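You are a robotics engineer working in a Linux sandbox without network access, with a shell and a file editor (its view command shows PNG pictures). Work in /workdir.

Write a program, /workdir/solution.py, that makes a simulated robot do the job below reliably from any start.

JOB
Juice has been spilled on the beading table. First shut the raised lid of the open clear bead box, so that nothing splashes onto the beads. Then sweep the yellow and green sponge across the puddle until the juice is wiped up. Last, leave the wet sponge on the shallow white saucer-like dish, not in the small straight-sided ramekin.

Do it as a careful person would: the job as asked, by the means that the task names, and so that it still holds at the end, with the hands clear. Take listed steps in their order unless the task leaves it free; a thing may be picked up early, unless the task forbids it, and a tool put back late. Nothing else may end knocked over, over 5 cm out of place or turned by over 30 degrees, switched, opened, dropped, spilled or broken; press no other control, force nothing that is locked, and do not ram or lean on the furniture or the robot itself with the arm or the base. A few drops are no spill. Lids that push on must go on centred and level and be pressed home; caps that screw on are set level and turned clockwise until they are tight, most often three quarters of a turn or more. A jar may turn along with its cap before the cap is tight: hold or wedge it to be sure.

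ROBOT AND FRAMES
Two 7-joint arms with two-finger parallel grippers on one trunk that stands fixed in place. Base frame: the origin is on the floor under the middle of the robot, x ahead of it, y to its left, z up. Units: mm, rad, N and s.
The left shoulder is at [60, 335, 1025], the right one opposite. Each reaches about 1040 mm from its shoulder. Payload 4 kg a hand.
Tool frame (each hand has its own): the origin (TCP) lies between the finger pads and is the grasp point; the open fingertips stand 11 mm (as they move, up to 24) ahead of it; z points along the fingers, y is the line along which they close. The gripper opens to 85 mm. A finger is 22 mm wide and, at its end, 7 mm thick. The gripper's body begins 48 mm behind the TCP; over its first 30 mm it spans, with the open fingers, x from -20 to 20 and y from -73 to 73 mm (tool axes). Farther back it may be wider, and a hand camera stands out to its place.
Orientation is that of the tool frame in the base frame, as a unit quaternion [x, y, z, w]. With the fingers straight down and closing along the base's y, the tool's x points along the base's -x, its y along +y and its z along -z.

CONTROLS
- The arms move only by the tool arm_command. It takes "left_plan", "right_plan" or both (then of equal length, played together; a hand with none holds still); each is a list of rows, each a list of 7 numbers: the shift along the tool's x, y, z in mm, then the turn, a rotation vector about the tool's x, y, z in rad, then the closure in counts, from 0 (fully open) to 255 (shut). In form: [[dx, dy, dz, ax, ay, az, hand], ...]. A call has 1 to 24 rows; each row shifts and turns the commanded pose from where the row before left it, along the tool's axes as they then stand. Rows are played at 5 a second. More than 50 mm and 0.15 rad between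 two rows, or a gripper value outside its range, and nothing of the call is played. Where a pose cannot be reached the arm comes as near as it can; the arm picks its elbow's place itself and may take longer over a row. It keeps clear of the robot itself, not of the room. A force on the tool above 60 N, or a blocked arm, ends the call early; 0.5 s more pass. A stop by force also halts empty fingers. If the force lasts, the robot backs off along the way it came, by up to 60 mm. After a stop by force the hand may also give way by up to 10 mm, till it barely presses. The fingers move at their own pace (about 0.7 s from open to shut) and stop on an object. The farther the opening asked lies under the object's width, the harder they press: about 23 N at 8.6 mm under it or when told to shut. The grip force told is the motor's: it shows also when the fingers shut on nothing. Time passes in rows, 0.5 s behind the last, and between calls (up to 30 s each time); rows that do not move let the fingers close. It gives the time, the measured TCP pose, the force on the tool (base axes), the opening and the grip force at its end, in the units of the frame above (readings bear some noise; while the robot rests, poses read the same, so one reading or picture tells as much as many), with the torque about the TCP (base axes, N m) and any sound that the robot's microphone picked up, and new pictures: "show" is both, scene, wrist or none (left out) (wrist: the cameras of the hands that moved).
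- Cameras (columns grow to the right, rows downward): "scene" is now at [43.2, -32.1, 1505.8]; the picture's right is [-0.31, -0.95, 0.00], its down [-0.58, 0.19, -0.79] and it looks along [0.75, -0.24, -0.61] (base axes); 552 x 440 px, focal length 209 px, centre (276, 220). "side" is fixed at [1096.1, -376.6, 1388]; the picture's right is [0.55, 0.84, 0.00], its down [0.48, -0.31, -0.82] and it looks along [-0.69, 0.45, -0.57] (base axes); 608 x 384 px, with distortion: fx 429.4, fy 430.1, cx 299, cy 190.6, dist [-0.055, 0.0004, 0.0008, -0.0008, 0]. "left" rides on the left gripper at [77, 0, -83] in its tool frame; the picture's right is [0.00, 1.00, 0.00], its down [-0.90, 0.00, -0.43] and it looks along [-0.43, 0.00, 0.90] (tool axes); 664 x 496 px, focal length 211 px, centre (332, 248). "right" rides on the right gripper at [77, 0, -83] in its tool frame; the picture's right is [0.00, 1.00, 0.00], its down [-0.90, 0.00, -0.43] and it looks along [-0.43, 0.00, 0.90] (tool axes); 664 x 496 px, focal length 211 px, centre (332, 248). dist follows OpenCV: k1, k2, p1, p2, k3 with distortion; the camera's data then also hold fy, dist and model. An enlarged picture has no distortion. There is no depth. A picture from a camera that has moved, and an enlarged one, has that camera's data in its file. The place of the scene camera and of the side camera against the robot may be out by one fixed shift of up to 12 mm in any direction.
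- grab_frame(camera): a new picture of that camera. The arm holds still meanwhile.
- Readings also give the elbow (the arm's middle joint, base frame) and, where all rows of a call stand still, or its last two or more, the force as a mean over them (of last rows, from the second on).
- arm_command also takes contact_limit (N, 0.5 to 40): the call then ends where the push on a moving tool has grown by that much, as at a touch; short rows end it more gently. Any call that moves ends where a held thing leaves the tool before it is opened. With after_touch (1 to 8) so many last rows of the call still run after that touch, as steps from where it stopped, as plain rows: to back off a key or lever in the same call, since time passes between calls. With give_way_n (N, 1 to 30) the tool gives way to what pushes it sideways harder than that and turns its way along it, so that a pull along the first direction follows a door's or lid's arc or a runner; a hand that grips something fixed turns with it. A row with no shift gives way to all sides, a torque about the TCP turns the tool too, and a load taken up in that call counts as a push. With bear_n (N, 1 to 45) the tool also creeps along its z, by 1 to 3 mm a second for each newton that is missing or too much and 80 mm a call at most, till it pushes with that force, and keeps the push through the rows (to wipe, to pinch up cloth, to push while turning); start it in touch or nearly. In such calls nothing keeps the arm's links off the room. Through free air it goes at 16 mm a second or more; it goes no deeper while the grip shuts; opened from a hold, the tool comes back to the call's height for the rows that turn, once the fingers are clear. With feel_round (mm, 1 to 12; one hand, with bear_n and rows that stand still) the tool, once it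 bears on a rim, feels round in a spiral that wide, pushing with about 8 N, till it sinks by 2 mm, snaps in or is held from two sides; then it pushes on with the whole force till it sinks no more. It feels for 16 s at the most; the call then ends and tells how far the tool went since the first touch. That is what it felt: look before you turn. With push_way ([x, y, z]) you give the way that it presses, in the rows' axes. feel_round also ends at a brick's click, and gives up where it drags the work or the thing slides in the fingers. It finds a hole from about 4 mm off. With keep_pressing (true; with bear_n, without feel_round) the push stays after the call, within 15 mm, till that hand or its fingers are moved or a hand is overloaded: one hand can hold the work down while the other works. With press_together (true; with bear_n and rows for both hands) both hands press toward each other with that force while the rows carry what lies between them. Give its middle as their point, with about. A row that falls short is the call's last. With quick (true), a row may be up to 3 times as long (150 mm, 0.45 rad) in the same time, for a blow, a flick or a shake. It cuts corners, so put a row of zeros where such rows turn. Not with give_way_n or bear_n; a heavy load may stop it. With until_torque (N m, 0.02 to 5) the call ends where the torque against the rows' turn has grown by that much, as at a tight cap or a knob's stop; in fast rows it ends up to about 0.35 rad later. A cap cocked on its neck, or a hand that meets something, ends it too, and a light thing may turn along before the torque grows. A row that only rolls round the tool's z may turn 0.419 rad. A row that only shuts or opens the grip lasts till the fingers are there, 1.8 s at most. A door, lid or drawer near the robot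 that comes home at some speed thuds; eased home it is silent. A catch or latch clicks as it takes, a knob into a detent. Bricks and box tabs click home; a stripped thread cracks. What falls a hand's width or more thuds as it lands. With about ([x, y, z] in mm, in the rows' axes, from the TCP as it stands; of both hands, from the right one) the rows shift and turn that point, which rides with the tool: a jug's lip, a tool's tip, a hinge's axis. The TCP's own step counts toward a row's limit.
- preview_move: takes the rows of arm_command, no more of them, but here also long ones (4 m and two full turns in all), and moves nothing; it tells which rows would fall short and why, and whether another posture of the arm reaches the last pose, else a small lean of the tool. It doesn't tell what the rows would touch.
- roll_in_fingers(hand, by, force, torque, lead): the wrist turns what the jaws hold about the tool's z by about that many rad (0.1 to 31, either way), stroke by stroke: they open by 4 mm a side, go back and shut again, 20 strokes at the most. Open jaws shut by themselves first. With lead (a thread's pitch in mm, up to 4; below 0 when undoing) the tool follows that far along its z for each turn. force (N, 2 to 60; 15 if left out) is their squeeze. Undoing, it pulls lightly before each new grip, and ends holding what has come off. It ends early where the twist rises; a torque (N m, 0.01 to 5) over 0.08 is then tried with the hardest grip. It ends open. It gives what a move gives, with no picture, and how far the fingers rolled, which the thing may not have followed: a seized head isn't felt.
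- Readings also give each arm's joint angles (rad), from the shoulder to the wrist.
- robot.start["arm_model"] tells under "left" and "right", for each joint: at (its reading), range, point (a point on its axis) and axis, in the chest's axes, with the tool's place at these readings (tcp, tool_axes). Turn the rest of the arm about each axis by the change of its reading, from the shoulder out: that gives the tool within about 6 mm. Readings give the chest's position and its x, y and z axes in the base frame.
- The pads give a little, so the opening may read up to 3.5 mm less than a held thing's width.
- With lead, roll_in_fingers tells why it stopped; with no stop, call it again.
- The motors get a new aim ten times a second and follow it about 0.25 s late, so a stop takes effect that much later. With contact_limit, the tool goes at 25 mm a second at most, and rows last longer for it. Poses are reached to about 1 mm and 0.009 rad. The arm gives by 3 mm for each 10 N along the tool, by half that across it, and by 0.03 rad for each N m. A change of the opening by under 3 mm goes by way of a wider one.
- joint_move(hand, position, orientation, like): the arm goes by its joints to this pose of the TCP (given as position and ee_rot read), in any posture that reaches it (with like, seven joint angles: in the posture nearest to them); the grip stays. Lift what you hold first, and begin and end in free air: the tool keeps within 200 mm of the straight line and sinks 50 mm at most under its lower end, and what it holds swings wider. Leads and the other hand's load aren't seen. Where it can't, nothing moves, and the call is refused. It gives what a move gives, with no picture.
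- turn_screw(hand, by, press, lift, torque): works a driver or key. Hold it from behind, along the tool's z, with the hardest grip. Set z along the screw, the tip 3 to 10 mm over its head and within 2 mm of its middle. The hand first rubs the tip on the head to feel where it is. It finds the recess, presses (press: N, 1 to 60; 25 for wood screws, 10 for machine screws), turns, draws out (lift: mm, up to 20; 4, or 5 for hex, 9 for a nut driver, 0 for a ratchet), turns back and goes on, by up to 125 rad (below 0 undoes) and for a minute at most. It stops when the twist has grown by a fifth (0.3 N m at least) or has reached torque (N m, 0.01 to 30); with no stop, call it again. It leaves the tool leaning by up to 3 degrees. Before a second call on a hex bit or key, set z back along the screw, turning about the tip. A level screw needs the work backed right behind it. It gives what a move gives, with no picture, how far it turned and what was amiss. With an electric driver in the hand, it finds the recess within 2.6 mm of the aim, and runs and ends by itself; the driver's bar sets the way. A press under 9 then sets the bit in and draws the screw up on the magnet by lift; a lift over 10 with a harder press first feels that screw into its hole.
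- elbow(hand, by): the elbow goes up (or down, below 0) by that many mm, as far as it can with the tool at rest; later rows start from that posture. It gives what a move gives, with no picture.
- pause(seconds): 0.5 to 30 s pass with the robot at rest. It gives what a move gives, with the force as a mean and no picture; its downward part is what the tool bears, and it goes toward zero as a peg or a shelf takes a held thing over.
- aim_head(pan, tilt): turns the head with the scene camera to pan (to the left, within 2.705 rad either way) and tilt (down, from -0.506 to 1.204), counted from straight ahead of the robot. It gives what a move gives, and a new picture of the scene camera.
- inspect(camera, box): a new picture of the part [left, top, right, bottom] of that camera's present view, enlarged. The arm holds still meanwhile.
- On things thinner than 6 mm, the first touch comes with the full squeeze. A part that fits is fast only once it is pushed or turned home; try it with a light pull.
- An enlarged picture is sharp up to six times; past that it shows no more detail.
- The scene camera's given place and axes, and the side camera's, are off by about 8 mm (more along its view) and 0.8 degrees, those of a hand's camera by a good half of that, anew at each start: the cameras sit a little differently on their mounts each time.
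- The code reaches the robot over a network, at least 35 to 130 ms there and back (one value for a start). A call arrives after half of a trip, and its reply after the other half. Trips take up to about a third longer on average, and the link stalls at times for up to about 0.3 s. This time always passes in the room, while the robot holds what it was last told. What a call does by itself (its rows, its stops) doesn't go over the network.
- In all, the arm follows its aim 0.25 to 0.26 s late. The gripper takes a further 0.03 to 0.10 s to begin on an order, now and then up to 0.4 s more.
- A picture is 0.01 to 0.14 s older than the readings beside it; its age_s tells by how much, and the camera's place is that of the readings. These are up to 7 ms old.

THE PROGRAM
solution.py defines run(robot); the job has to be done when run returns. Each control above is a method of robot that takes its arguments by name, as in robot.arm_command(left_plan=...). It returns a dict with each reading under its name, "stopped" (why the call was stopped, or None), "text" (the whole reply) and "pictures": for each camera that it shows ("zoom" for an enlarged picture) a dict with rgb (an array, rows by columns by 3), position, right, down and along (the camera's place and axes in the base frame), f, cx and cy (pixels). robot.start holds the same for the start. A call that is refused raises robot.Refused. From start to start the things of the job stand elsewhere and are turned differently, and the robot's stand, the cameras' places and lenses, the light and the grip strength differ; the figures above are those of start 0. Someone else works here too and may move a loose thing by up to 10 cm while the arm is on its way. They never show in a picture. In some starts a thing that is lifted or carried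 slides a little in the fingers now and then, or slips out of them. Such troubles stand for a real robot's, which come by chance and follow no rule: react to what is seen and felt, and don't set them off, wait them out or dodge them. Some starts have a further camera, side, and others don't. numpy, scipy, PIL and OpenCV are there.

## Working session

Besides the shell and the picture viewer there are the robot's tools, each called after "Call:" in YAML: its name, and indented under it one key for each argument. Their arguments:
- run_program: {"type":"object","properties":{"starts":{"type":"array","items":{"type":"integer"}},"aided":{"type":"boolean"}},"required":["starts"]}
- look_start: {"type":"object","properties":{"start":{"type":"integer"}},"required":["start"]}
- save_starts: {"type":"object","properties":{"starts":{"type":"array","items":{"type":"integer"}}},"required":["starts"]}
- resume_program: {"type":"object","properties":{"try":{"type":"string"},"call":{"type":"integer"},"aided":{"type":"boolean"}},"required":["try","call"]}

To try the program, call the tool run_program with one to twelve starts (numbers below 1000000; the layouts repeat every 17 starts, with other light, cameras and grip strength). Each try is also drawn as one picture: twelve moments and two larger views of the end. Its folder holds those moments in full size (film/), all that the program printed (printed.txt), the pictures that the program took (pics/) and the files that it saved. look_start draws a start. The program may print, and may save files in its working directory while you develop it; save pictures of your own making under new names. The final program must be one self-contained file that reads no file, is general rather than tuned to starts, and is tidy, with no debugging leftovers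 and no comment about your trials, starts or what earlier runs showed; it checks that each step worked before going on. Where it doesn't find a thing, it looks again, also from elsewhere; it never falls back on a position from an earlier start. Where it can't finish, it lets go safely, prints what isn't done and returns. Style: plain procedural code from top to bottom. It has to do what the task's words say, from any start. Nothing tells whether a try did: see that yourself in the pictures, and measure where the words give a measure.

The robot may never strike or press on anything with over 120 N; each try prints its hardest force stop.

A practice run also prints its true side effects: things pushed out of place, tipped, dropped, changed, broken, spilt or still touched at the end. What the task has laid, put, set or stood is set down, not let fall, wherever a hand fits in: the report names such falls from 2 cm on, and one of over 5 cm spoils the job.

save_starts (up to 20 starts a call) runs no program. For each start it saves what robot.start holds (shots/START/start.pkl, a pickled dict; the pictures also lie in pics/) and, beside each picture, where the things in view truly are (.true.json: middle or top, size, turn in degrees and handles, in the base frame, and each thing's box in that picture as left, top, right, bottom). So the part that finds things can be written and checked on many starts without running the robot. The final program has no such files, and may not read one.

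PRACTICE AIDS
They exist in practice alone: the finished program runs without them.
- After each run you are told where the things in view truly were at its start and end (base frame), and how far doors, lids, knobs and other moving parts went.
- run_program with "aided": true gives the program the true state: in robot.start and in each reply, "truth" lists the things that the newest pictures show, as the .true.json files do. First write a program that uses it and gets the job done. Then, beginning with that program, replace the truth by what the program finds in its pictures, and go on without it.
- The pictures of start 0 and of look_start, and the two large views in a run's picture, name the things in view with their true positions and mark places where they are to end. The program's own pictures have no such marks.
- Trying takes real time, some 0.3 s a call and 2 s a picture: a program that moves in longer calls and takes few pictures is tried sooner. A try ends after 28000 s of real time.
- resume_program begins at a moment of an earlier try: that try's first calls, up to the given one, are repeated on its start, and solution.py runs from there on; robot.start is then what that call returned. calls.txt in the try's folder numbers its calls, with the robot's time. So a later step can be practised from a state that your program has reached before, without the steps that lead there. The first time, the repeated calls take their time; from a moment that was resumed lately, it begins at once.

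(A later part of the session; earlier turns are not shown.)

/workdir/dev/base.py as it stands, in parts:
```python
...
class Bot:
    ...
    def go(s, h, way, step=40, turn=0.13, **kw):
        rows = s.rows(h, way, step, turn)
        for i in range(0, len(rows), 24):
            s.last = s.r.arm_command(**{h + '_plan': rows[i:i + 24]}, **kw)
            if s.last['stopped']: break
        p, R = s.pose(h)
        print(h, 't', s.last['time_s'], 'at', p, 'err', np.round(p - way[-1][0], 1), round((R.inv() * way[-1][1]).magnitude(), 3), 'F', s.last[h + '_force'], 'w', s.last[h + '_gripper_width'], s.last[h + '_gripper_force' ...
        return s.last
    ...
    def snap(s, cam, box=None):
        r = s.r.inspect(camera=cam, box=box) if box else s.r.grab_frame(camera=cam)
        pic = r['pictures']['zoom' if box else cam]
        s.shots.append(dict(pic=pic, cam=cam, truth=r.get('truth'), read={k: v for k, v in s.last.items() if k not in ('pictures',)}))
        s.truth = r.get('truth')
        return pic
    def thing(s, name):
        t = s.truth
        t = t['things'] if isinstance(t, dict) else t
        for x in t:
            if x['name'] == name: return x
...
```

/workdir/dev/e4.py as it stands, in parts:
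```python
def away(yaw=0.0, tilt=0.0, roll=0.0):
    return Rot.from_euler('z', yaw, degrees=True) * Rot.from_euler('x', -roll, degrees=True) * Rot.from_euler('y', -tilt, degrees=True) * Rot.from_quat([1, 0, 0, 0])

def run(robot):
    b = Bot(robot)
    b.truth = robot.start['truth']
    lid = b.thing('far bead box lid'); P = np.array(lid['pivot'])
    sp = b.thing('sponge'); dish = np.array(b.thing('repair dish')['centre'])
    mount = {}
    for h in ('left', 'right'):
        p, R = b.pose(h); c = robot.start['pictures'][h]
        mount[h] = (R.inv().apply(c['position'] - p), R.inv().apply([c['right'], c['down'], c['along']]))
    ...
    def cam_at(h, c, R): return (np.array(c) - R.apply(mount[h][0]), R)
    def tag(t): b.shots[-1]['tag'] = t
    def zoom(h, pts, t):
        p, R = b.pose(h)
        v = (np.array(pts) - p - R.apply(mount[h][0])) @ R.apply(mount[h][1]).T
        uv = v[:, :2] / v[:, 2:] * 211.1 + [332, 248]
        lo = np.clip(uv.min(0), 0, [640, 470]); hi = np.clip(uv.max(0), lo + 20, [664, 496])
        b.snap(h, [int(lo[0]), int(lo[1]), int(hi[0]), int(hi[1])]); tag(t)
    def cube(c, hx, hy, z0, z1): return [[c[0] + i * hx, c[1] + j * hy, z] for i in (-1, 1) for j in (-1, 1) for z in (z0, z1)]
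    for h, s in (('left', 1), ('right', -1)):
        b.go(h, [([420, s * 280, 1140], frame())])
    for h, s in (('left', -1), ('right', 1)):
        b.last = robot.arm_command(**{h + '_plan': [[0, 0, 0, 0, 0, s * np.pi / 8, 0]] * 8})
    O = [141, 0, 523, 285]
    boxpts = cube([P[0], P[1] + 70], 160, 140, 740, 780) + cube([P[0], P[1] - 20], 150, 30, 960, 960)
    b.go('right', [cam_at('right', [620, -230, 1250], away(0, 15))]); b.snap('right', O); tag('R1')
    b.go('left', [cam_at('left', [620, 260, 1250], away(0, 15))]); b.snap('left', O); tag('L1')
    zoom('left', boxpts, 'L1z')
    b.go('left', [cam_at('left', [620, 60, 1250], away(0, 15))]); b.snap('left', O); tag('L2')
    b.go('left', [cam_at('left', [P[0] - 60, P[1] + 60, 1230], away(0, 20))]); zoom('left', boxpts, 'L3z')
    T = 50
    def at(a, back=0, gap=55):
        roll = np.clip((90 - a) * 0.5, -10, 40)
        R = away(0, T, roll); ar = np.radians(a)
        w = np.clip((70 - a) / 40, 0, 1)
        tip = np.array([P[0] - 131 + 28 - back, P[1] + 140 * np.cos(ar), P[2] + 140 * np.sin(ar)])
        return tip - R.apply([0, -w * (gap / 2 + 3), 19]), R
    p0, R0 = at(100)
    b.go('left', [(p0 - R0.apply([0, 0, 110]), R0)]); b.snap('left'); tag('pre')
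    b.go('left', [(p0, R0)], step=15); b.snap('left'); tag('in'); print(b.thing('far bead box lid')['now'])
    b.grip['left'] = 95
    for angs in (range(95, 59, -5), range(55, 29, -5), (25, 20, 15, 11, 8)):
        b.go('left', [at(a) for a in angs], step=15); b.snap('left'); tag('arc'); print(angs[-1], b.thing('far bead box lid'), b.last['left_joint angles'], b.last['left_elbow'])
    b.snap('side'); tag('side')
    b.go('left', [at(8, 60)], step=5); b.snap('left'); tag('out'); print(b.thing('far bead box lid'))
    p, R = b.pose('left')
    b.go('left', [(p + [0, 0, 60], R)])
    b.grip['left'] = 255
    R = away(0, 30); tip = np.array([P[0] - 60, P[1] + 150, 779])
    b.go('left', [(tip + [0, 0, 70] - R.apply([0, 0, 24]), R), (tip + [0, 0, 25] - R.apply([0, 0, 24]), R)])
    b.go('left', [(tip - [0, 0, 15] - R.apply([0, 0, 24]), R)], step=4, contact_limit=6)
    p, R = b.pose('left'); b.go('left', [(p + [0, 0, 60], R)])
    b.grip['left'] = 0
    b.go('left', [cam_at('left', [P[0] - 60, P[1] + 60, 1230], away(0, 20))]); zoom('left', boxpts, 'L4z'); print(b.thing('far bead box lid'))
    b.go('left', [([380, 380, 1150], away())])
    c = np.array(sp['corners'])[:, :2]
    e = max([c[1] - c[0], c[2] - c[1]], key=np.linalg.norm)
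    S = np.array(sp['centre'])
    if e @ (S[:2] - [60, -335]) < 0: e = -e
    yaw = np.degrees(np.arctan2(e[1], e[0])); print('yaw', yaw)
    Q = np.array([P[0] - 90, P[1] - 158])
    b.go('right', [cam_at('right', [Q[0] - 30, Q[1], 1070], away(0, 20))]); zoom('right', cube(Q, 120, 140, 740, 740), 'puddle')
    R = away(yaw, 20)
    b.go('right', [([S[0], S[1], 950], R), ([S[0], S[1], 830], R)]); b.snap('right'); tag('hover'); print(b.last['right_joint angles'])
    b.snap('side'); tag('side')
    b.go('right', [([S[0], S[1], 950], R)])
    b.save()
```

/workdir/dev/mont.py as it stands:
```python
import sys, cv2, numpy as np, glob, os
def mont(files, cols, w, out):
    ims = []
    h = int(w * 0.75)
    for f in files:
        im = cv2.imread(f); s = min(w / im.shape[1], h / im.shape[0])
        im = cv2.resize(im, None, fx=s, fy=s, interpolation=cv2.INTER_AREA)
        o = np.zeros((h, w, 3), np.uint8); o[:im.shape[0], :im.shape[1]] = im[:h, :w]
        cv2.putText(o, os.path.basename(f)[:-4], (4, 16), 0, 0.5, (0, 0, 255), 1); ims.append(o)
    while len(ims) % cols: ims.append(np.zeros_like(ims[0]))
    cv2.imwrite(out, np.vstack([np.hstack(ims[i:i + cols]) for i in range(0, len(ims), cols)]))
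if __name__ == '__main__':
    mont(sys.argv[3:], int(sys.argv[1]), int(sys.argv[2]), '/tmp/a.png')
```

```bash
cd /workdir/runs/$(ls /workdir/runs | tail -1); pwd; sed "s/'name.*'now'/now/" printed.txt | cut -c1-200 | head -40;  python3 /workdir/dev/mont.py 4 440 $(ls pics/*.png | grep -v -e 000_)
```

```text
/workdir/runs/005_start6
{'left': (array([ 76.4,   0.1, -83.2]), array([[ 1.300e-03,  1.000e+00,  4.000e-04],
       [-9.031e-01,  1.300e-03, -4.294e-01],
       [-4.294e-01,  2.000e-04,  9.031e-01]])), 'right': (array([ 76.7,   0.3, -83.5]), array([[ 1.200e-03,  1.000e+00,  2.000e-04],
       [-9.031e-01,  1.200e-03, -4.295e-01],
       [-4.295e-01,  4.000e-04,  9.031e-01]]))}
left t 1.8 at [ 421.   279.9 1140.5] err [ 1.  -0.1  0.5] 0.003 F [-0.1, -0.9, 0.4] w 85.4 0.1  []
right t 3.6 at [ 418.6 -281.3 1139.3] err [-1.4 -1.3 -0.7] 0.003 F [0.0, 0.1, -0.3] w 85.2 0.1  []
right t 11.9 at [ 568.  -229.2 1148.2] err [ 0.5  0.5 -1.3] 0.011 F [-0.5, -0.2, -0.5] w 85.2 0.1  []
left t 13.5 at [ 570.6  260.6 1147.4] err [ 2.9  0.5 -2.5] 0.01 F [0.5, -0.3, 0.4] w 85.4 0.0  []
left t 15.7 at [ 564.3   59.6 1152.7] err [-3.4 -0.5  2.8] 0.013 F [0.1, 0.8, 0.1] w 85.4 0.1  []
left t 18.0 at [ 728.    77.6 1128.5] err [-39.7  -4.5   2.8] 0.014 F [0.0, 0.2, 0.2] w 85.4 0.1  []
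left t 21.0 at [667.9  -7.  996.8] err [-1.3  2.5 -0.7] 0.007 F [0.5, 0.1, 0.3] w 85.4 0.1  []
left t 23.4 at [753.3  -3.6 927.5] err [-0.1 -0.2  0.5] 0.006 F [0.7, 0.0, 0.6] w 85.4 0.0  []
100.0
left t 25.9 at [753.6  85.4 910.8] err [ 0.2 -2.4 -1.2] 0.006 F [-0.3, -0.3, 0.4] w 53.4 0.0  []
60 {now: 73.3, 'shut_open': [0.0, 115.0]} [1.0, 0.988, 1.077, 1.686, -2.011, 0.539, 1.037] [259.7, 35.4, 1250.2]
left t 27.9 at [755.2 123.6 873.8] err [1.8 0.7 1. ] 0.007 F [-0.5, -0.5, -0.7] w 53.4 0.4  []
30 {now: 37.9, 'shut_open': [0.0, 115.0]} [0.843, 1.073, 1.04, 1.806, -2.368, 0.89, 1.234] [313.7, 57.3, 1219.5]
left t 29.8 at [752.2 146.1 824.7] err [-1.2  1.  -0.7] 0.002 F [-0.6, -0.6, 0.8] w 53.4 0.4  []
8 {now: 17.2, 'shut_open': [0.0, 115.0]} [0.695, 1.182, 0.937, 1.836, -2.524, 1.136, 1.302] [365.7, 87.8, 1180.6]
left t 33.1 at [693.5 143.8 824.9] err [ 0.1 -1.3 -0.5] 0.002 F [0.9, -0.6, -0.3] w 53.4 0.0  ['heard: click']
{now: -0.0, 'shut_open': [0.0, 115.0]}
left t 34.3 at [694.1 143.9 883.8] err [ 0.6  0.1 -1.1] 0.002 F [0.6, 0.1, -0.2] w 53.4 0.0  []
left t 36.5 at [798.1 172.5 827.7] err [-0.9  0.5  2.9] 0.002 F [-0.3, 0.3, 0.8] w 0.0 30.4  []
left t 38.8 at [799.  173.1 805.8] err [ 0.   1.1 21. ] 0.003 F [-1.2, 0.0, 0.2] w 0.0 28.0 STOP []
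left t 39.8 at [796.4 173.3 864.4] err [-2.6  0.2 -1.4] 0.003 F [1.3, 0.1, 0.0] w 0.0 30.3  []
left t 42.9 at [ 777.    92.5 1087.6] err [  9.3  10.4 -38.1] 0.033 F [0.9, -0.5, -1.0] w 84.7 0.1  []
{now: -0.0, 'shut_open': [0.0, 115.0]}
left t 47.1 at [ 376.9  381.5 1146.7] err [-3.1  1.5 -3.3] 0.011 F [0.7, -0.6, -0.1] w 84.7 0.2  []
yaw -34.57419147411522
right t 49.2 at [ 707.7 -138.9  962.8] err [ 0.2 -3.2 -2.5] 0.001 F [-0.1, -0.7, 0.9] w 85.2 0.2  []
right t 51.6 at [664.1 -58.2 832.4] err [0.1 3.8 2.4] 0.005 F [1.0, 0.3, 0.6] w 85.2 0.1  []
[1.061, 1.244, 1.335, 1.168, -0.988, 1.199, -0.597]
right t 53.8 at [663.4 -63.9 949.4] err [-0.6 -1.9 -0.6] 0.004 F [-0.8, -0.8, -0.3] w 85.2 0.0  []
```

View /tmp/a.png

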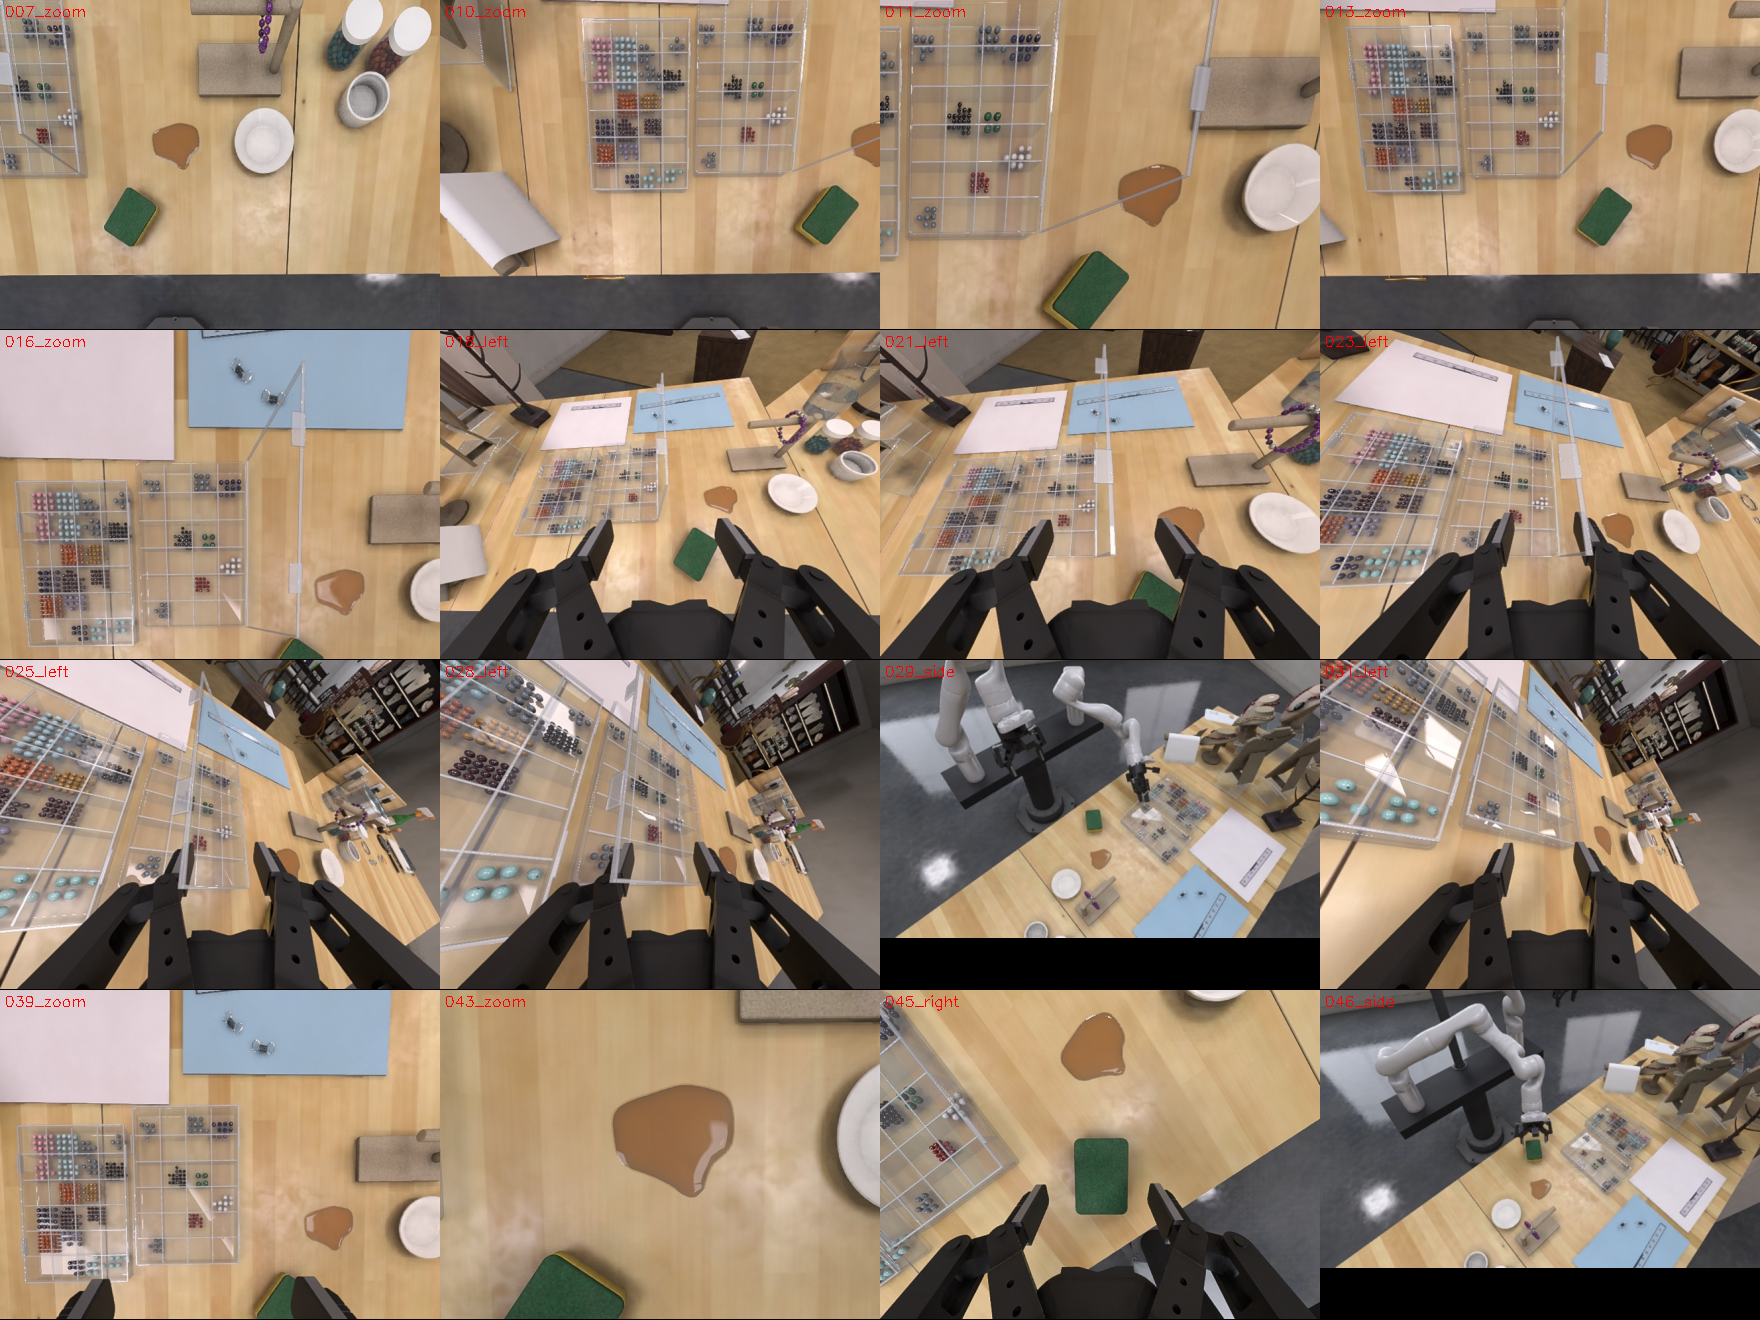

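```bash
cd /workdir && python3 - <<'EOF'
s=open('dev/e4.py').read()
s=s.replace("[620, -230, 1250], away(0, 15)","[600, -200, 1250], away(0, 10)")
s=s.replace("[620, 260, 1250], away(0, 15)","[660, 260, 1240], away(0, 20)").replace("    zoom('left', boxpts, 'L1z')\n","")
s=s.replace("[620, 60, 1250], away(0, 15)","[660, 60, 1240], away(0, 20)")
s=s.replace("    b.go('left', [cam_at('left', [P[0] - 60, P[1] + 60, 1230], away(0, 20))]); zoom('left', boxpts, 'L3z')\n","")
s=s.replace("b.go('left', [(p0 - R0.apply([0, 0, 110]), R0)]); b.snap('left'); tag('pre')","b.go('left', [(p0 - R0.apply([0, 0, 110]), R0)]); b.snap('left', O); tag('pre')")
s=s.replace("b.snap('left'); tag('in'); print(b.thing('far bead box lid')['now'])","")
s=s.replace("for angs in (range(95, 59, -5), range(55, 29, -5), (25, 20, 15, 11, 8)):","for angs in ([*range(95, 14, -5), 11, 8],):")
s=s.replace("    b.snap('side'); tag('side')\n","").replace("b.snap('left'); tag('out'); print(b.thing('far bead box lid'))","")
s=s.replace("[P[0] - 60, P[1] + 60, 1230], away(0, 20))]); zoom('left', boxpts, 'L4z')","[P[0] - 150, P[1] + 130, 1180], away(0, 20))]); b.snap('left', O); tag('L4')")
s=s.replace("    Q = np.array","    b.go('right', [cam_at('right', [620, -100, 1250], away(0, 10))]); b.snap('right', O); tag('R2')\n    Q = np.array")
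s=s.replace("    b.go('right', [([S[0], S[1], 950], R)])\n","    b.go('right', [([S[0], S[1], 900], R), ([dish[0], dish[1], 900], away(0, 20)), ([dish[0], dish[1], 830], away(0, 20))]); b.snap('right'); tag('dish')\n")
s=s.replace("def run(robot):","import builtins\nLOG = []\ndef print(*a): LOG.append(' '.join(map(str, a)))\ndef run(robot):")
s+="    open('log.txt', 'w').write('\\n'.join(LOG))\n"
open('dev/e5.py','w').write(s)
EOF
cat dev/base.py dev/e5.py > solution.py
```

```text
(no output)
```

Call:
run_program:
  starts: [17,18,19,20,21,22,23,24,25]
  aided: true

```text
start 17: the program ran to its end; ended at 51 s after 31 calls; force stops 0; side effects: sponge was laid on the spill, not wiped over it; picture: runs/006_start17/film.png
truly, at the start (base frame, mm): far bead box lid middle [771.0, 6.0, 864.0], turned to 100.0 degrees (shut 0.0, open 115.0); sponge middle [666.0, -31.0, 756.0]; repair dish middle [537.0, -231.0, 752.0], turned 115.0 degrees; purple bracelet middle [820.0, -295.0, 852.0], turned -90.0 degrees
truly, at the end (base frame, mm): far bead box lid middle [771.0, 110.0, 778.0], turned to -0.0 degrees (shut 0.0, open 115.0); sponge middle [666.0, -31.0, 756.0]; repair dish middle [537.0, -231.0, 752.0], turned 115.0 degrees; purple bracelet middle [820.0, -295.0, 852.0], turned -90.0 degrees; bracelet arm middle [820.0, -270.0, 810.0], turned -90.0 degrees; white bead middle [745.0, 31.0, 748.0], turned -140.0 degrees; white bead middle [735.0, 41.0, 748.0], turned 146.0 degrees; white bead middle [755.0, 31.0, 748.0], turned -39.0 degrees; white bead middle [745.0, 41.0, 748.0], turned -178.0 degrees; white bead middle [755.0, 41.0, 748.0], turned 101.0 degrees; bead dish middle [765.0, -490.0, 757.0], turned -90.0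 degrees; teal jar cap middle [850.0, -450.0, 809.0], turned -90.0 degrees; teal bead jar middle [850.0, -450.0, 776.0], turned -90.0 degrees; green bead middle [780.0, 76.0, 749.0], turned -64.0 degrees; short bracelet bar middle [552.0, 552.0, 803.0], turned -142.0 degrees; green bead middle [779.0, 89.0, 749.0], turned -81.0 degrees
truly, parts that move: far bead box lid turns from 0 (shut) to 115 (open) degrees: 100 at the start, -0 to 100 on the way, -0 at the end; silver link turns from 0 (shut) to 75 (open) degrees: -0.1 at the start, -0.1 to -0.1 on the way, -0.1 at the end; silver link turns from 0 (shut) to 75 (open) degrees: 0 at the start, 0 to 0 on the way, 0 at the end; near bead box lid turns from 0 (shut) to 115 (open) degrees: -0 at the start, -0 to -0 on the way, -0 at the end

start 18: the program ran to its end; ended at 49 s after 31 calls; force stops 0; side effects: sponge was laid on the spill, not wiped over it; picture: runs/006_start18/film.png
truly, at the start (base frame, mm): far bead box lid middle [821.0, 105.0, 864.0], turned to 100.0 degrees (shut 0.0, open 115.0); sponge middle [626.0, 64.0, 756.0]; repair dish middle [555.0, -132.0, 752.0], turned 39.0 degrees
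truly, at the end (base frame, mm): far bead box lid middle [822.0, 211.0, 778.0], turned to -0.0 degrees (shut 0.0, open 115.0); sponge middle [626.0, 64.0, 756.0]; repair dish middle [581.0, -189.0, 752.0], turned 40.0 degrees; purple bracelet middle [870.0, -195.0, 852.0], turned -90.0 degrees; bracelet arm middle [870.0, -170.0, 810.0], turned -90.0 degrees; bead dish middle [815.0, -390.0, 757.0], turned -90.0 degrees; teal jar cap middle [900.0, -350.0, 809.0], turned -90.0 degrees; teal bead jar middle [900.0, -350.0, 776.0], turned -90.0 degrees; green bead middle [831.0, 176.0, 749.0], turned -64.0 degrees; grey bead middle [710.0, 269.0, 748.0], turned 107.0 degrees; grey bead middle [720.0, 267.0, 748.0], turned 130.0 degrees; far bead box middle [822.0, 210.0, 758.0], turned -90.0 degrees; coral jar cap middle [885.0, -425.0, 809.0], turned -90.0 degrees; grey bead middle [730.0, 268.0, 748.0], turned 6.0 degrees; coral bead jar middle [885.0, -425.0, 776.0], turned -90.0 degrees; grey bead middle [719.0, 278.0, 748.0], turned -46.0 degrees
truly, parts that move: far bead box lid turns from 0 (shut) to 115 (open) degrees: 100 at the start, -0 to 100 on the way, -0 at the end; near bead box lid turns from 0 (shut) to 115 (open) degrees: -0 at the start, -0 to -0 on the way, -0 at the end

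start 19: the program ran to its end; ended at 46 s after 31 calls; force stops 0; side effects: sponge was laid on the spill, not wiped over it; picture: runs/006_start19/film.png
truly, at the start (base frame, mm): far bead box lid middle [771.0, 55.0, 864.0], turned to 100.0 degrees (shut 0.0, open 115.0); sponge middle [495.0, -80.0, 756.0]; repair dish middle [526.0, -210.0, 752.0], turned -177.0 degrees
truly, at the end (base frame, mm): far bead box lid middle [772.0, 160.0, 778.0], turned to -0.0 degrees (shut 0.0, open 115.0); sponge middle [495.0, -80.0, 756.0]; repair dish middle [577.0, -238.0, 752.0], turned -178.0 degrees; purple bracelet middle [820.0, -245.0, 852.0], turned -90.0 degrees; bracelet arm middle [820.0, -220.0, 810.0], turned -90.0 degrees; bead dish middle [765.0, -440.0, 757.0], turned -90.0 degrees; teal jar cap middle [850.0, -400.0, 809.0], turned -90.0 degrees; teal bead jar middle [850.0, -400.0, 776.0], turned -90.0 degrees; coral jar cap middle [835.0, -475.0, 809.0], turned -90.0 degrees; coral bead jar middle [835.0, -475.0, 776.0], turned -90.0 degrees; green bead middle [781.0, 126.0, 749.0], turned -64.0 degrees; short bracelet bar middle [552.0, 602.0, 803.0], turned -142.0 degrees; green bead middle [795.0, 126.0, 749.0], turned 25.0 degrees; green bead middle [780.0, 138.0, 749.0], turned -81.0 degrees; green bead middle [795.0, 139.0, 749.0], turned -111.0 degrees; bracelet price sign middle [562.0, 598.0, 804.0], turned -142.0 degrees
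truly, parts that move: far bead box lid turns from 0 (shut) to 115 (open) degrees: 100 at the start, -0 to 100 on the way, -0 at the end; near bead box lid turns from 0 (shut) to 115 (open) degrees: -0 at the start, -0 to -0 on the way, -0 at the end

start 20: the program ran to its end; ended at 45 s after 31 calls; force stops 0; side effects: sponge was laid on the spill, not wiped over it; picture: runs/006_start20/film.png
truly, at the start (base frame, mm): far bead box lid middle [871.0, 55.0, 864.0], turned to 100.0 degrees (shut 0.0, open 115.0); sponge middle [633.0, 68.0, 756.0]; repair dish middle [678.0, -272.0, 752.0], turned 105.0 degrees
truly, at the end (base frame, mm): far bead box lid middle [872.0, 160.0, 778.0], turned to -0.0 degrees (shut 0.0, open 115.0); sponge middle [633.0, 68.0, 756.0]; repair dish middle [678.0, -272.0, 752.0], turned 105.0 degrees; purple bracelet middle [920.0, -245.0, 852.0], turned -90.0 degrees; bracelet arm middle [920.0, -220.0, 810.0], turned -90.0 degrees; bead dish middle [865.0, -440.0, 757.0], turned -90.0 degrees; teal jar cap middle [950.0, -400.0, 809.0], turned -90.0 degrees; teal bead jar middle [950.0, -400.0, 776.0], turned -90.0 degrees; coral jar cap middle [935.0, -475.0, 809.0], turned -90.0 degrees; coral bead jar middle [935.0, -475.0, 776.0], turned -90.0 degrees; tool drawer middle [754.0, -658.0, 637.0], slid to 0.0 (shut 0.0, open 340.0)
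truly, parts that move: far bead box lid turns from 0 (shut) to 115 (open) degrees: 100 at the start, -0 to 100 on the way, -0 at the end; near bead box lid turns from 0 (shut) to 115 (open) degrees: -0 at the start, -0 to -0 on the way, -0 at the end; silver link turns from 0 (shut) to 75 (open) degrees: -0.1 at the start, -0.1 to -0.1 on the way, -0.1 at the end; tool drawer slides from 0 (shut) to 340 (open) mm: 0 at the start, 0 to 0 on the way, 0 at the end

start 21: the program ran to its end; ended at 50 s after 31 calls; force stops 0; side effects: sponge was laid on the spill, not wiped over it; picture: runs/006_start21/film.png
truly, at the start (base frame, mm): far bead box lid middle [771.0, 55.0, 864.0], turned to 100.0 degrees (shut 0.0, open 115.0); sponge middle [485.0, 67.0, 756.0]; repair dish middle [628.0, -253.0, 752.0], turned 37.0 degrees
truly, at the end (base frame, mm): far bead box lid middle [772.0, 160.0, 778.0], turned to -0.0 degrees (shut 0.0, open 115.0); sponge middle [485.0, 67.0, 756.0]; repair dish middle [628.0, -253.0, 752.0], turned 37.0 degrees; purple bracelet middle [820.0, -245.0, 852.0], turned -90.0 degrees; bracelet arm middle [820.0, -220.0, 810.0], turned -90.0 degrees; bead dish middle [765.0, -440.0, 757.0], turned -90.0 degrees; teal jar cap middle [850.0, -400.0, 809.0], turned -90.0 degrees; teal bead jar middle [850.0, -400.0, 776.0], turned -90.0 degrees; coral jar cap middle [835.0, -475.0, 809.0], turned -90.0 degrees; coral bead jar middle [835.0, -475.0, 776.0], turned -90.0 degrees; green bead middle [781.0, 126.0, 749.0], turned -63.0 degrees; short bracelet bar middle [552.0, 602.0, 803.0], turned -142.0 degrees; measuring jug middle [990.0, -490.0, 812.0], turned -150.0 degrees; far bead box middle [772.0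, 159.0, 758.0], turned -90.0 degrees; bracelet price sign middle [562.0, 598.0, 804.0], turned -142.0 degrees
truly, parts that move: far bead box lid turns from 0 (shut) to 115 (open) degrees: 100 at the start, -0 to 100 on the way, -0 at the end; silver link turns from 0 (shut) to 75 (open) degrees: -0.1 at the start, -0.1 to -0.1 on the way, -0.1 at the end; near bead box lid turns from 0 (shut) to 115 (open) degrees: -0 at the start, -0 to -0 on the way, -0 at the end; silver link turns from 0 (shut) to 75 (open) degrees: 0 at the start, 0 to 0 on the way, 0 at the end; silver link turns from 0 (shut) to 75 (open) degrees: 0 at the start, 0 to 0 on the way, 0 at the end; silver link turns from 0 (shut) to 75 (open) degrees: -0.1 at the start, -0.1 to -0.1 on the way, -0.1 at the end

start 22: the program ran to its end; ended at 51 s after 31 calls; force stops 0; side effects: sponge was laid on the spill, not wiped over it; picture: runs/006_start22/film.png
truly, at the start (base frame, mm): far bead box lid middle [771.0, 105.0, 864.0], turned to 100.0 degrees (shut 0.0, open 115.0); sponge middle [524.0, -60.0, 756.0]; repair dish middle [647.0, -196.0, 752.0], turned -166.0 degrees
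truly, at the end (base frame, mm): far bead box lid middle [772.0, 210.0, 778.0], turned to -0.0 degrees (shut 0.0, open 115.0); sponge middle [524.0, -60.0, 756.0]; repair dish middle [647.0, -196.0, 752.0], turned -166.0 degrees; purple bracelet middle [820.0, -195.0, 852.0], turned -90.0 degrees; bracelet arm middle [820.0, -170.0, 810.0], turned -90.0 degrees; bead dish middle [765.0, -390.0, 757.0], turned -90.0 degrees; teal jar cap middle [850.0, -350.0, 809.0], turned -90.0 degrees; teal bead jar middle [850.0, -350.0, 776.0], turned -90.0 degrees; coral jar cap middle [835.0, -425.0, 809.0], turned -90.0 degrees; coral bead jar middle [835.0, -425.0, 776.0], turned -90.0 degrees; white bead middle [746.0, 131.0, 748.0], turned -138.0 degrees; green bead middle [781.0, 176.0, 749.0], turned -63.0 degrees; green bead middle [794.0, 176.0, 749.0], turned 25.0 degrees; green bead middle [780.0, 188.0, 749.0], turned -79.0 degrees; measuring jug middle [990.0, -440.0, 812.0], turned -150.0 degrees; far bead box middle [772.0, 209.0, 758.0], turned -90.0 degrees
truly, parts that move: far bead box lid turns from 0 (shut) to 115 (open) degrees: 100 at the start, -0 to 100 on the way, -0 at the end; near bead box lid turns from 0 (shut) to 115 (open) degrees: -0 at the start, -0 to -0 on the way, -0 at the end

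start 23: the program ran to its end; ended at 46 s after 31 calls; force stops 0; side effects: sponge was laid on the spill, not wiped over it; picture: runs/006_start23/film.png
truly, at the start (base frame, mm): far bead box lid middle [871.0, 5.0, 864.0], turned to 100.0 degrees (shut 0.0, open 115.0); sponge middle [664.0, -62.0, 756.0]; repair dish middle [798.0, -314.0, 752.0], turned 80.0 degrees
truly, at the end (base frame, mm): far bead box lid middle [871.0, 110.0, 778.0], turned to -0.0 degrees (shut 0.0, open 115.0); sponge middle [664.0, -62.0, 756.0]; repair dish middle [777.0, -262.0, 752.0], turned 84.0 degrees; purple bracelet middle [920.0, -295.0, 852.0], turned -90.0 degrees; bracelet arm middle [920.0, -270.0, 810.0], turned -90.0 degrees; bead dish middle [865.0, -490.0, 757.0], turned -90.0 degrees; teal jar cap middle [950.0, -450.0, 809.0], turned -90.0 degrees; teal bead jar middle [950.0, -450.0, 776.0], turned -90.0 degrees; coral jar cap middle [935.0, -525.0, 809.0], turned -90.0 degrees; coral bead jar middle [935.0, -525.0, 776.0], turned -90.0 degrees; measuring jug middle [1090.0, -540.0, 812.0], turned -150.0 degrees; green bead middle [880.0, 76.0, 749.0], turned -64.0 degrees; green bead middle [879.0, 89.0, 749.0], turned -81.0 degrees; spring bead stopper middle [1113.0, -26.0, 749.0], turned -100.0 degrees; far bead box middle [871.0, 109.0, 758.0], turned -90.0 degrees; tool drawer middle [754.0, -708.0, 637.0], slid to 0.0 (shut 0.0, open 340.0)
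truly, parts that move: far bead box lid turns from 0 (shut) to 115 (open) degrees: 100 at the start, -0 to 100 on the way, -0 at the end; near bead box lid turns from 0 (shut) to 115 (open) degrees: -0 at the start, -0 to -0 on the way, -0 at the end; tool drawer slides from 0 (shut) to 340 (open) mm: 0 at the start, 0 to 0 on the way, 0 at the end

start 24: the program ran to its end; ended at 48 s after 31 calls; force stops 0; side effects: sponge was laid on the spill, not wiped over it; picture: runs/006_start24/film.png
truly, at the start (base frame, mm): far bead box lid middle [821.0, 56.0, 864.0], turned to 100.0 degrees (shut 0.0, open 115.0); sponge middle [582.0, 13.0, 756.0]; repair dish middle [720.0, -277.0, 752.0], turned 88.0 degrees
truly, at the end (base frame, mm): far bead box lid middle [822.0, 160.0, 778.0], turned to -0.0 degrees (shut 0.0, open 115.0); sponge middle [582.0, 13.0, 756.0]; repair dish middle [720.0, -277.0, 752.0], turned 88.0 degrees; purple bracelet middle [870.0, -245.0, 852.0], turned -90.0 degrees; bracelet arm middle [870.0, -220.0, 810.0], turned -90.0 degrees; bead dish middle [815.0, -440.0, 757.0], turned -90.0 degrees; teal jar cap middle [900.0, -400.0, 809.0], turned -90.0 degrees; teal bead jar middle [900.0, -400.0, 776.0], turned -90.0 degrees; coral jar cap middle [885.0, -475.0, 809.0], turned -90.0 degrees; coral bead jar middle [885.0, -475.0, 776.0], turned -90.0 degrees; measuring jug middle [1040.0, -490.0, 812.0], turned -150.0 degrees; tool drawer middle [704.0, -658.0, 637.0], slid to 0.0 (shut 0.0, open 340.0); green bead middle [831.0, 126.0, 749.0], turned -63.0 degrees
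truly, parts that move: far bead box lid turns from 0 (shut) to 115 (open) degrees: 100 at the start, -0 to 100 on the way, -0 at the end; near bead box lid turns from 0 (shut) to 115 (open) degrees: -0 at the start, -0 to -0 on the way, -0 at the end; silver link turns from 0 (shut) to 75 (open) degrees: -0.1 at the start, -0.1 to -0.1 on the way, -0.1 at the end; silver link turns from 0 (shut) to 75 (open) degrees: 0 at the start, 0 to 0 on the way, 0 at the end; tool drawer slides from 0 (shut) to 340 (open) mm: 0 at the start, 0 to 0 on the way, 0 at the end

start 25: the program ran to its end; ended at 48 s after 31 calls; force stops 0; side effects: sponge was laid on the spill, not wiped over it; picture: runs/006_start25/film.png
truly, at the start (base frame, mm): far bead box lid middle [821.0, 55.0, 864.0], turned to 100.0 degrees (shut 0.0, open 115.0); sponge middle [544.0, -160.0, 756.0]; repair dish middle [754.0, -255.0, 752.0], turned 90.0 degrees
truly, at the end (base frame, mm): far bead box lid middle [822.0, 160.0, 778.0], turned to -0.0 degrees (shut 0.0, open 115.0); sponge middle [544.0, -160.0, 756.0]; repair dish middle [754.0, -255.0, 752.0], turned 90.0 degrees; purple bracelet middle [870.0, -245.0, 852.0], turned -90.0 degrees; bracelet arm middle [870.0, -220.0, 810.0], turned -90.0 degrees; teal jar cap middle [900.0, -400.0, 809.0], turned -90.0 degrees; bead dish middle [815.0, -440.0, 757.0], turned -90.0 degrees; teal bead jar middle [900.0, -400.0, 776.0], turned -90.0 degrees; coral jar cap middle [885.0, -475.0, 809.0], turned -90.0 degrees; coral bead jar middle [885.0, -475.0, 776.0], turned -90.0 degrees; measuring jug middle [1040.0, -490.0, 812.0], turned -150.0 degrees; green bead middle [831.0, 126.0, 749.0], turned -63.0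 degrees; green bead middle [845.0, 126.0, 749.0], turned 25.0 degrees; green bead middle [830.0, 138.0, 749.0], turned -80.0 degrees; green bead middle [845.0, 139.0, 749.0], turned -111.0 degrees; spring bead stopper middle [1063.0, 24.0, 749.0], turned -100.0 degrees
truly, parts that move: far bead box lid turns from 0 (shut) to 115 (open) degrees: 100 at the start, -0 to 100 on the way, -0 at the end; near bead box lid turns from 0 (shut) to 115 (open) degrees: -0 at the start, -0 to -0 on the way, -0 at the end; silver link turns from 0 (shut) to 75 (open) degrees: 0 at the start, 0 to 0 on the way, 0 at the end
```

Call:
run_program:
  starts: [26,27,28,29,30,31,32,33]
  aided: true

```text
start 26: the program ran to its end; ended at 47 s after 31 calls; force stops 0; side effects: sponge was laid on the spill, not wiped over it; picture: runs/007_start26/film.png
truly, at the start (base frame, mm): far bead box lid middle [821.0, 55.0, 864.0], turned to 100.0 degrees (shut 0.0, open 115.0); sponge middle [562.0, -43.0, 756.0]; repair dish middle [632.0, -234.0, 752.0], turned -108.0 degrees
truly, at the end (base frame, mm): far bead box lid middle [823.0, 160.0, 778.0], turned to -0.0 degrees (shut 0.0, open 115.0); sponge middle [562.0, -43.0, 756.0]; repair dish middle [632.0, -234.0, 752.0], turned -108.0 degrees; purple bracelet middle [870.0, -245.0, 852.0], turned -90.0 degrees; bracelet arm middle [870.0, -220.0, 810.0], turned -90.0 degrees; bead dish middle [815.0, -440.0, 757.0], turned -90.0 degrees; teal jar cap middle [900.0, -400.0, 809.0], turned -90.0 degrees; teal bead jar middle [900.0, -400.0, 776.0], turned -90.0 degrees; coral jar cap middle [885.0, -475.0, 809.0], turned -90.0 degrees; coral bead jar middle [885.0, -475.0, 776.0],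 turned -90.0 degrees; green bead middle [831.0, 126.0, 749.0], turned -63.0 degrees; green bead middle [845.0, 126.0, 749.0], turned 25.0 degrees; green bead middle [830.0, 138.0, 749.0], turned -79.0 degrees; green bead middle [845.0, 139.0, 749.0], turned -111.0 degrees; far bead box middle [823.0, 159.0, 758.0], turned -90.0 degrees
truly, parts that move: far bead box lid turns from 0 (shut) to 115 (open) degrees: 100 at the start, -0 to 100 on the way, -0 at the end; near bead box lid turns from 0 (shut) to 115 (open) degrees: -0 at the start, -0 to -0 on the way, -0 at the end; silver link turns from 0 (shut) to 75 (open) degrees: 0 at the start, 0 to 0 on the way, 0 at the end

start 27: the program ran to its end; ended at 50 s after 31 calls; force stops 0; side effects: sponge was laid on the spill, not wiped over it; picture: runs/007_start27/film.png
truly, at the start (base frame, mm): far bead box lid middle [821.0, 55.0, 864.0], turned to 100.0 degrees (shut 0.0, open 115.0); sponge middle [547.0, 158.0, 756.0]; repair dish middle [586.0, -217.0, 752.0], turned -116.0 degrees
truly, at the end (base frame, mm): far bead box lid middle [821.0, 160.0, 778.0], turned to -0.0 degrees (shut 0.0, open 115.0); sponge middle [547.0, 158.0, 756.0]; repair dish middle [586.0, -217.0, 752.0], turned -116.0 degrees; purple bracelet middle [870.0, -245.0, 852.0], turned -90.0 degrees; bracelet arm middle [870.0, -220.0, 810.0], turned -90.0 degrees; bead dish middle [815.0, -440.0, 757.0], turned -90.0 degrees; teal jar cap middle [900.0, -400.0, 809.0], turned -90.0 degrees; teal bead jar middle [900.0, -400.0, 776.0], turned -90.0 degrees; coral jar cap middle [885.0, -475.0, 809.0], turned -90.0 degrees; coral bead jar middle [885.0, -475.0, 776.0], turned -90.0 degrees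; green bead middle [830.0, 126.0, 749.0], turned -64.0 degrees
truly, parts that move: far bead box lid turns from 0 (shut) to 115 (open) degrees: 100 at the start, -0 to 100 on the way, -0 at the end; near bead box lid turns from 0 (shut) to 115 (open) degrees: -0 at the start, -0 to -0 on the way, -0 at the end; silver link turns from 0 (shut) to 75 (open) degrees: 0 at the start, 0 to 0 on the way, 0 at the end

start 28: the program ran to its end; ended at 50 s after 31 calls; force stops 0; side effects: sponge was laid on the spill, not wiped over it; picture: runs/007_start28/film.png
truly, at the start (base frame, mm): far bead box lid middle [771.0, 105.0, 864.0], turned to 100.0 degrees (shut 0.0, open 115.0); sponge middle [597.0, -26.0, 756.0]; repair dish middle [693.0, -222.0, 752.0], turned -79.0 degrees
truly, at the end (base frame, mm): far bead box lid middle [771.0, 210.0, 778.0], turned to -0.0 degrees (shut 0.0, open 115.0); sponge middle [597.0, -26.0, 756.0]; repair dish middle [693.0, -222.0, 752.0], turned -79.0 degrees; purple bracelet middle [820.0, -195.0, 852.0], turned -90.0 degrees; bracelet arm middle [820.0, -170.0, 810.0], turned -90.0 degrees; bead dish middle [765.0, -390.0, 757.0], turned -90.0 degrees; teal jar cap middle [850.0, -350.0, 809.0], turned -90.0 degrees; teal bead jar middle [850.0, -350.0, 776.0], turned -90.0 degrees; coral jar cap middle [835.0, -425.0, 809.0], turned -90.0 degrees; coral bead jar middle [835.0, -425.0, 776.0], turned -90.0 degrees; measuring jug middle [990.0, -440.0, 812.0], turned -150.0 degrees; green bead middle [780.0, 176.0, 749.0], turned -64.0 degrees; green bead middle [779.0, 188.0, 749.0], turned -81.0 degrees; tool drawer middle [654.0, -608.0, 637.0], slid to 0.0 (shut 0.0, open 340.0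); spring bead stopper middle [1013.0, 74.0, 749.0], turned -100.0 degrees; far bead box middle [771.0, 209.0, 758.0], turned -90.0 degrees
truly, parts that move: far bead box lid turns from 0 (shut) to 115 (open) degrees: 100 at the start, -0 to 100 on the way, -0 at the end; near bead box lid turns from 0 (shut) to 115 (open) degrees: -0 at the start, -0 to -0 on the way, -0 at the end; tool drawer slides from 0 (shut) to 340 (open) mm: 0 at the start, 0 to 0 on the way, 0 at the end

start 29: the program ran to its end; ended at 49 s after 31 calls; force stops 0; side effects: sponge was laid on the spill, not wiped over it; picture: runs/007_start29/film.png
truly, at the start (base frame, mm): far bead box lid middle [821.0, 105.0, 864.0], turned to 100.0 degrees (shut 0.0, open 115.0); sponge middle [631.0, 57.0, 756.0]; repair dish middle [584.0, -203.0, 752.0], turned -92.0 degrees
truly, at the end (base frame, mm): far bead box lid middle [822.0, 210.0, 778.0], turned to -0.0 degrees (shut 0.0, open 115.0); sponge middle [631.0, 57.0, 756.0]; repair dish middle [584.0, -203.0, 752.0], turned -92.0 degrees; purple bracelet middle [870.0, -195.0, 852.0], turned -90.0 degrees; bracelet arm middle [870.0, -170.0, 810.0], turned -90.0 degrees; bead dish middle [815.0, -390.0, 757.0], turned -90.0 degrees; teal jar cap middle [900.0, -350.0, 809.0], turned -90.0 degrees; teal bead jar middle [900.0, -350.0, 776.0], turned -90.0 degrees; coral jar cap middle [885.0, -425.0, 809.0], turned -90.0 degrees; coral bead jar middle [885.0, -425.0, 776.0], turned -90.0 degrees
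truly, parts that move: far bead box lid turns from 0 (shut) to 115 (open) degrees: 100 at the start, -0 to 100 on the way, -0 at the end; near bead box lid turns from 0 (shut) to 115 (open) degrees: -0 at the start, -0 to -0 on the way, -0 at the end

start 30: the program ran to its end; ended at 46 s after 31 calls; force stops 0; side effects: sponge was laid on the spill, not wiped over it; picture: runs/007_start30/film.png
truly, at the start (base frame, mm): far bead box lid middle [871.0, 5.0, 864.0], turned to 100.0 degrees (shut 0.0, open 115.0); sponge middle [627.0, 17.0, 756.0]; repair dish middle [651.0, -255.0, 752.0], turned -155.0 degrees
truly, at the end (base frame, mm): far bead box lid middle [872.0, 110.0, 778.0], turned to -0.0 degrees (shut 0.0, open 115.0); sponge middle [627.0, 17.0, 756.0]; repair dish middle [651.0, -255.0, 752.0], turned -155.0 degrees; purple bracelet middle [920.0, -295.0, 852.0], turned -90.0 degrees; bracelet arm middle [920.0, -270.0, 810.0], turned -90.0 degrees; bead dish middle [865.0, -490.0, 757.0], turned -90.0 degrees; teal jar cap middle [950.0, -450.0, 809.0], turned -90.0 degrees; teal bead jar middle [950.0, -450.0, 776.0], turned -90.0 degrees; coral jar cap middle [935.0, -525.0, 809.0], turned -90.0 degrees; coral bead jar middle [935.0, -525.0, 776.0], turned -90.0 degrees; green bead middle [881.0, 76.0, 749.0], turned -63.0 degrees; far bead box middle [872.0, 109.0, 758.0], turned -90.0 degrees; grey bead middle [760.0, 168.0, 748.0], turned 108.0 degrees; grey bead middle [770.0, 167.0, 748.0], turned 132.0 degrees
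truly, parts that move: far bead box lid turns from 0 (shut) to 115 (open) degrees: 100 at the start, -0 to 100 on the way, -0 at the end; near bead box lid turns from 0 (shut) to 115 (open) degrees: -0 at the start, -0 to -0 on the way, -0 at the end

start 31: the program ran to its end; ended at 51 s after 31 calls; force stops 0; side effects: sponge was laid on the spill, not wiped over it; picture: runs/007_start31/film.png
truly, at the start (base frame, mm): far bead box lid middle [821.0, 55.0, 864.0], turned to 100.0 degrees (shut 0.0, open 115.0); sponge middle [587.0, -116.0, 756.0]; repair dish middle [583.0, -269.0, 752.0], turned 4.0 degrees
truly, at the end (base frame, mm): far bead box lid middle [822.0, 160.0, 778.0], turned to -0.0 degrees (shut 0.0, open 115.0); sponge middle [587.0, -116.0, 756.0]; repair dish middle [583.0, -269.0, 752.0], turned 4.0 degrees; purple bracelet middle [870.0, -245.0, 852.0], turned -90.0 degrees; bracelet arm middle [870.0, -220.0, 810.0], turned -90.0 degrees; bead dish middle [815.0, -440.0, 757.0], turned -90.0 degrees; teal jar cap middle [900.0, -400.0, 809.0], turned -90.0 degrees; teal bead jar middle [900.0, -400.0, 776.0], turned -90.0 degrees; coral jar cap middle [885.0, -475.0, 809.0], turned -90.0 degrees; coral bead jar middle [885.0, -475.0, 776.0], turned -90.0 degrees
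truly, parts that move: far bead box lid turns from 0 (shut) to 115 (open) degrees: 100 at the start, -0 to 100 on the way, -0 at the end; near bead box lid turns from 0 (shut) to 115 (open) degrees: -0 at the start, -0 to -0 on the way, -0 at the end

start 32: the program ran to its end; ended at 47 s after 31 calls; force stops 0; side effects: sponge was laid on the spill, not wiped over it; picture: runs/007_start32/film.png
truly, at the start (base frame, mm): far bead box lid middle [871.0, 106.0, 864.0], turned to 100.0 degrees (shut 0.0, open 115.0); sponge middle [643.0, 110.0, 756.0]; repair dish middle [652.0, -215.0, 752.0], turned 176.0 degrees
truly, at the end (base frame, mm): far bead box lid middle [872.0, 210.0, 778.0], turned to -0.0 degrees (shut 0.0, open 115.0); sponge middle [643.0, 110.0, 756.0]; repair dish middle [652.0, -215.0, 752.0], turned 176.0 degrees; purple bracelet middle [920.0, -195.0, 852.0], turned -90.0 degrees; bracelet arm middle [920.0, -170.0, 810.0], turned -90.0 degrees; bead dish middle [865.0, -390.0, 757.0], turned -90.0 degrees; teal jar cap middle [950.0, -350.0, 809.0], turned -90.0 degrees; teal bead jar middle [950.0, -350.0, 776.0], turned -90.0 degrees; coral jar cap middle [935.0, -425.0, 809.0], turned -90.0 degrees; coral bead jar middle [935.0, -425.0, 776.0], turned -90.0 degrees; tool drawer middle [754.0, -608.0, 637.0], slid to 0.0 (shut 0.0, open 340.0)
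truly, parts that move: far bead box lid turns from 0 (shut) to 115 (open) degrees: 100 at the start, -0 to 100 on the way, -0 at the end; near bead box lid turns from 0 (shut) to 115 (open) degrees: -0 at the start, -0 to -0 on the way, -0 at the end; tool drawer slides from 0 (shut) to 340 (open) mm: 0 at the start, 0 to 0 on the way, 0 at the end

start 33: the program ran to its end; ended at 48 s after 31 calls; force stops 0; side effects: sponge was laid on the spill, not wiped over it; picture: runs/007_start33/film.png
truly, at the start (base frame, mm): far bead box lid middle [771.0, 55.0, 864.0], turned to 100.0 degrees (shut 0.0, open 115.0); sponge middle [719.0, 12.0, 756.0]; repair dish middle [501.0, -220.0, 752.0], turned 175.0 degrees
truly, at the end (base frame, mm): far bead box lid middle [772.0, 160.0, 778.0], turned to -0.0 degrees (shut 0.0, open 115.0); sponge middle [719.0, 12.0, 756.0]; repair dish middle [565.0, -225.0, 752.0], turned 170.0 degrees; purple bracelet middle [820.0, -245.0, 852.0], turned -90.0 degrees; bracelet arm middle [820.0, -220.0, 810.0], turned -90.0 degrees; bead dish middle [765.0, -440.0, 757.0], turned -90.0 degrees; teal jar cap middle [850.0, -400.0, 809.0], turned -90.0 degrees; teal bead jar middle [850.0, -400.0, 776.0], turned -90.0 degrees; coral jar cap middle [835.0, -475.0, 809.0], turned -90.0 degrees; coral bead jar middle [835.0, -475.0, 776.0], turned -90.0 degrees; short bracelet bar middle [552.0, 602.0, 803.0], turned -142.0 degrees; bracelet price sign middle [562.0, 598.0, 804.0], turned -142.0 degrees
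truly, parts that move: far bead box lid turns from 0 (shut) to 115 (open) degrees: 100 at the start, -0 to 100 on the way, -0 at the end; near bead box lid turns from 0 (shut) to 115 (open) degrees: -0 at the start, -0 to -0 on the way, -0 at the end
```

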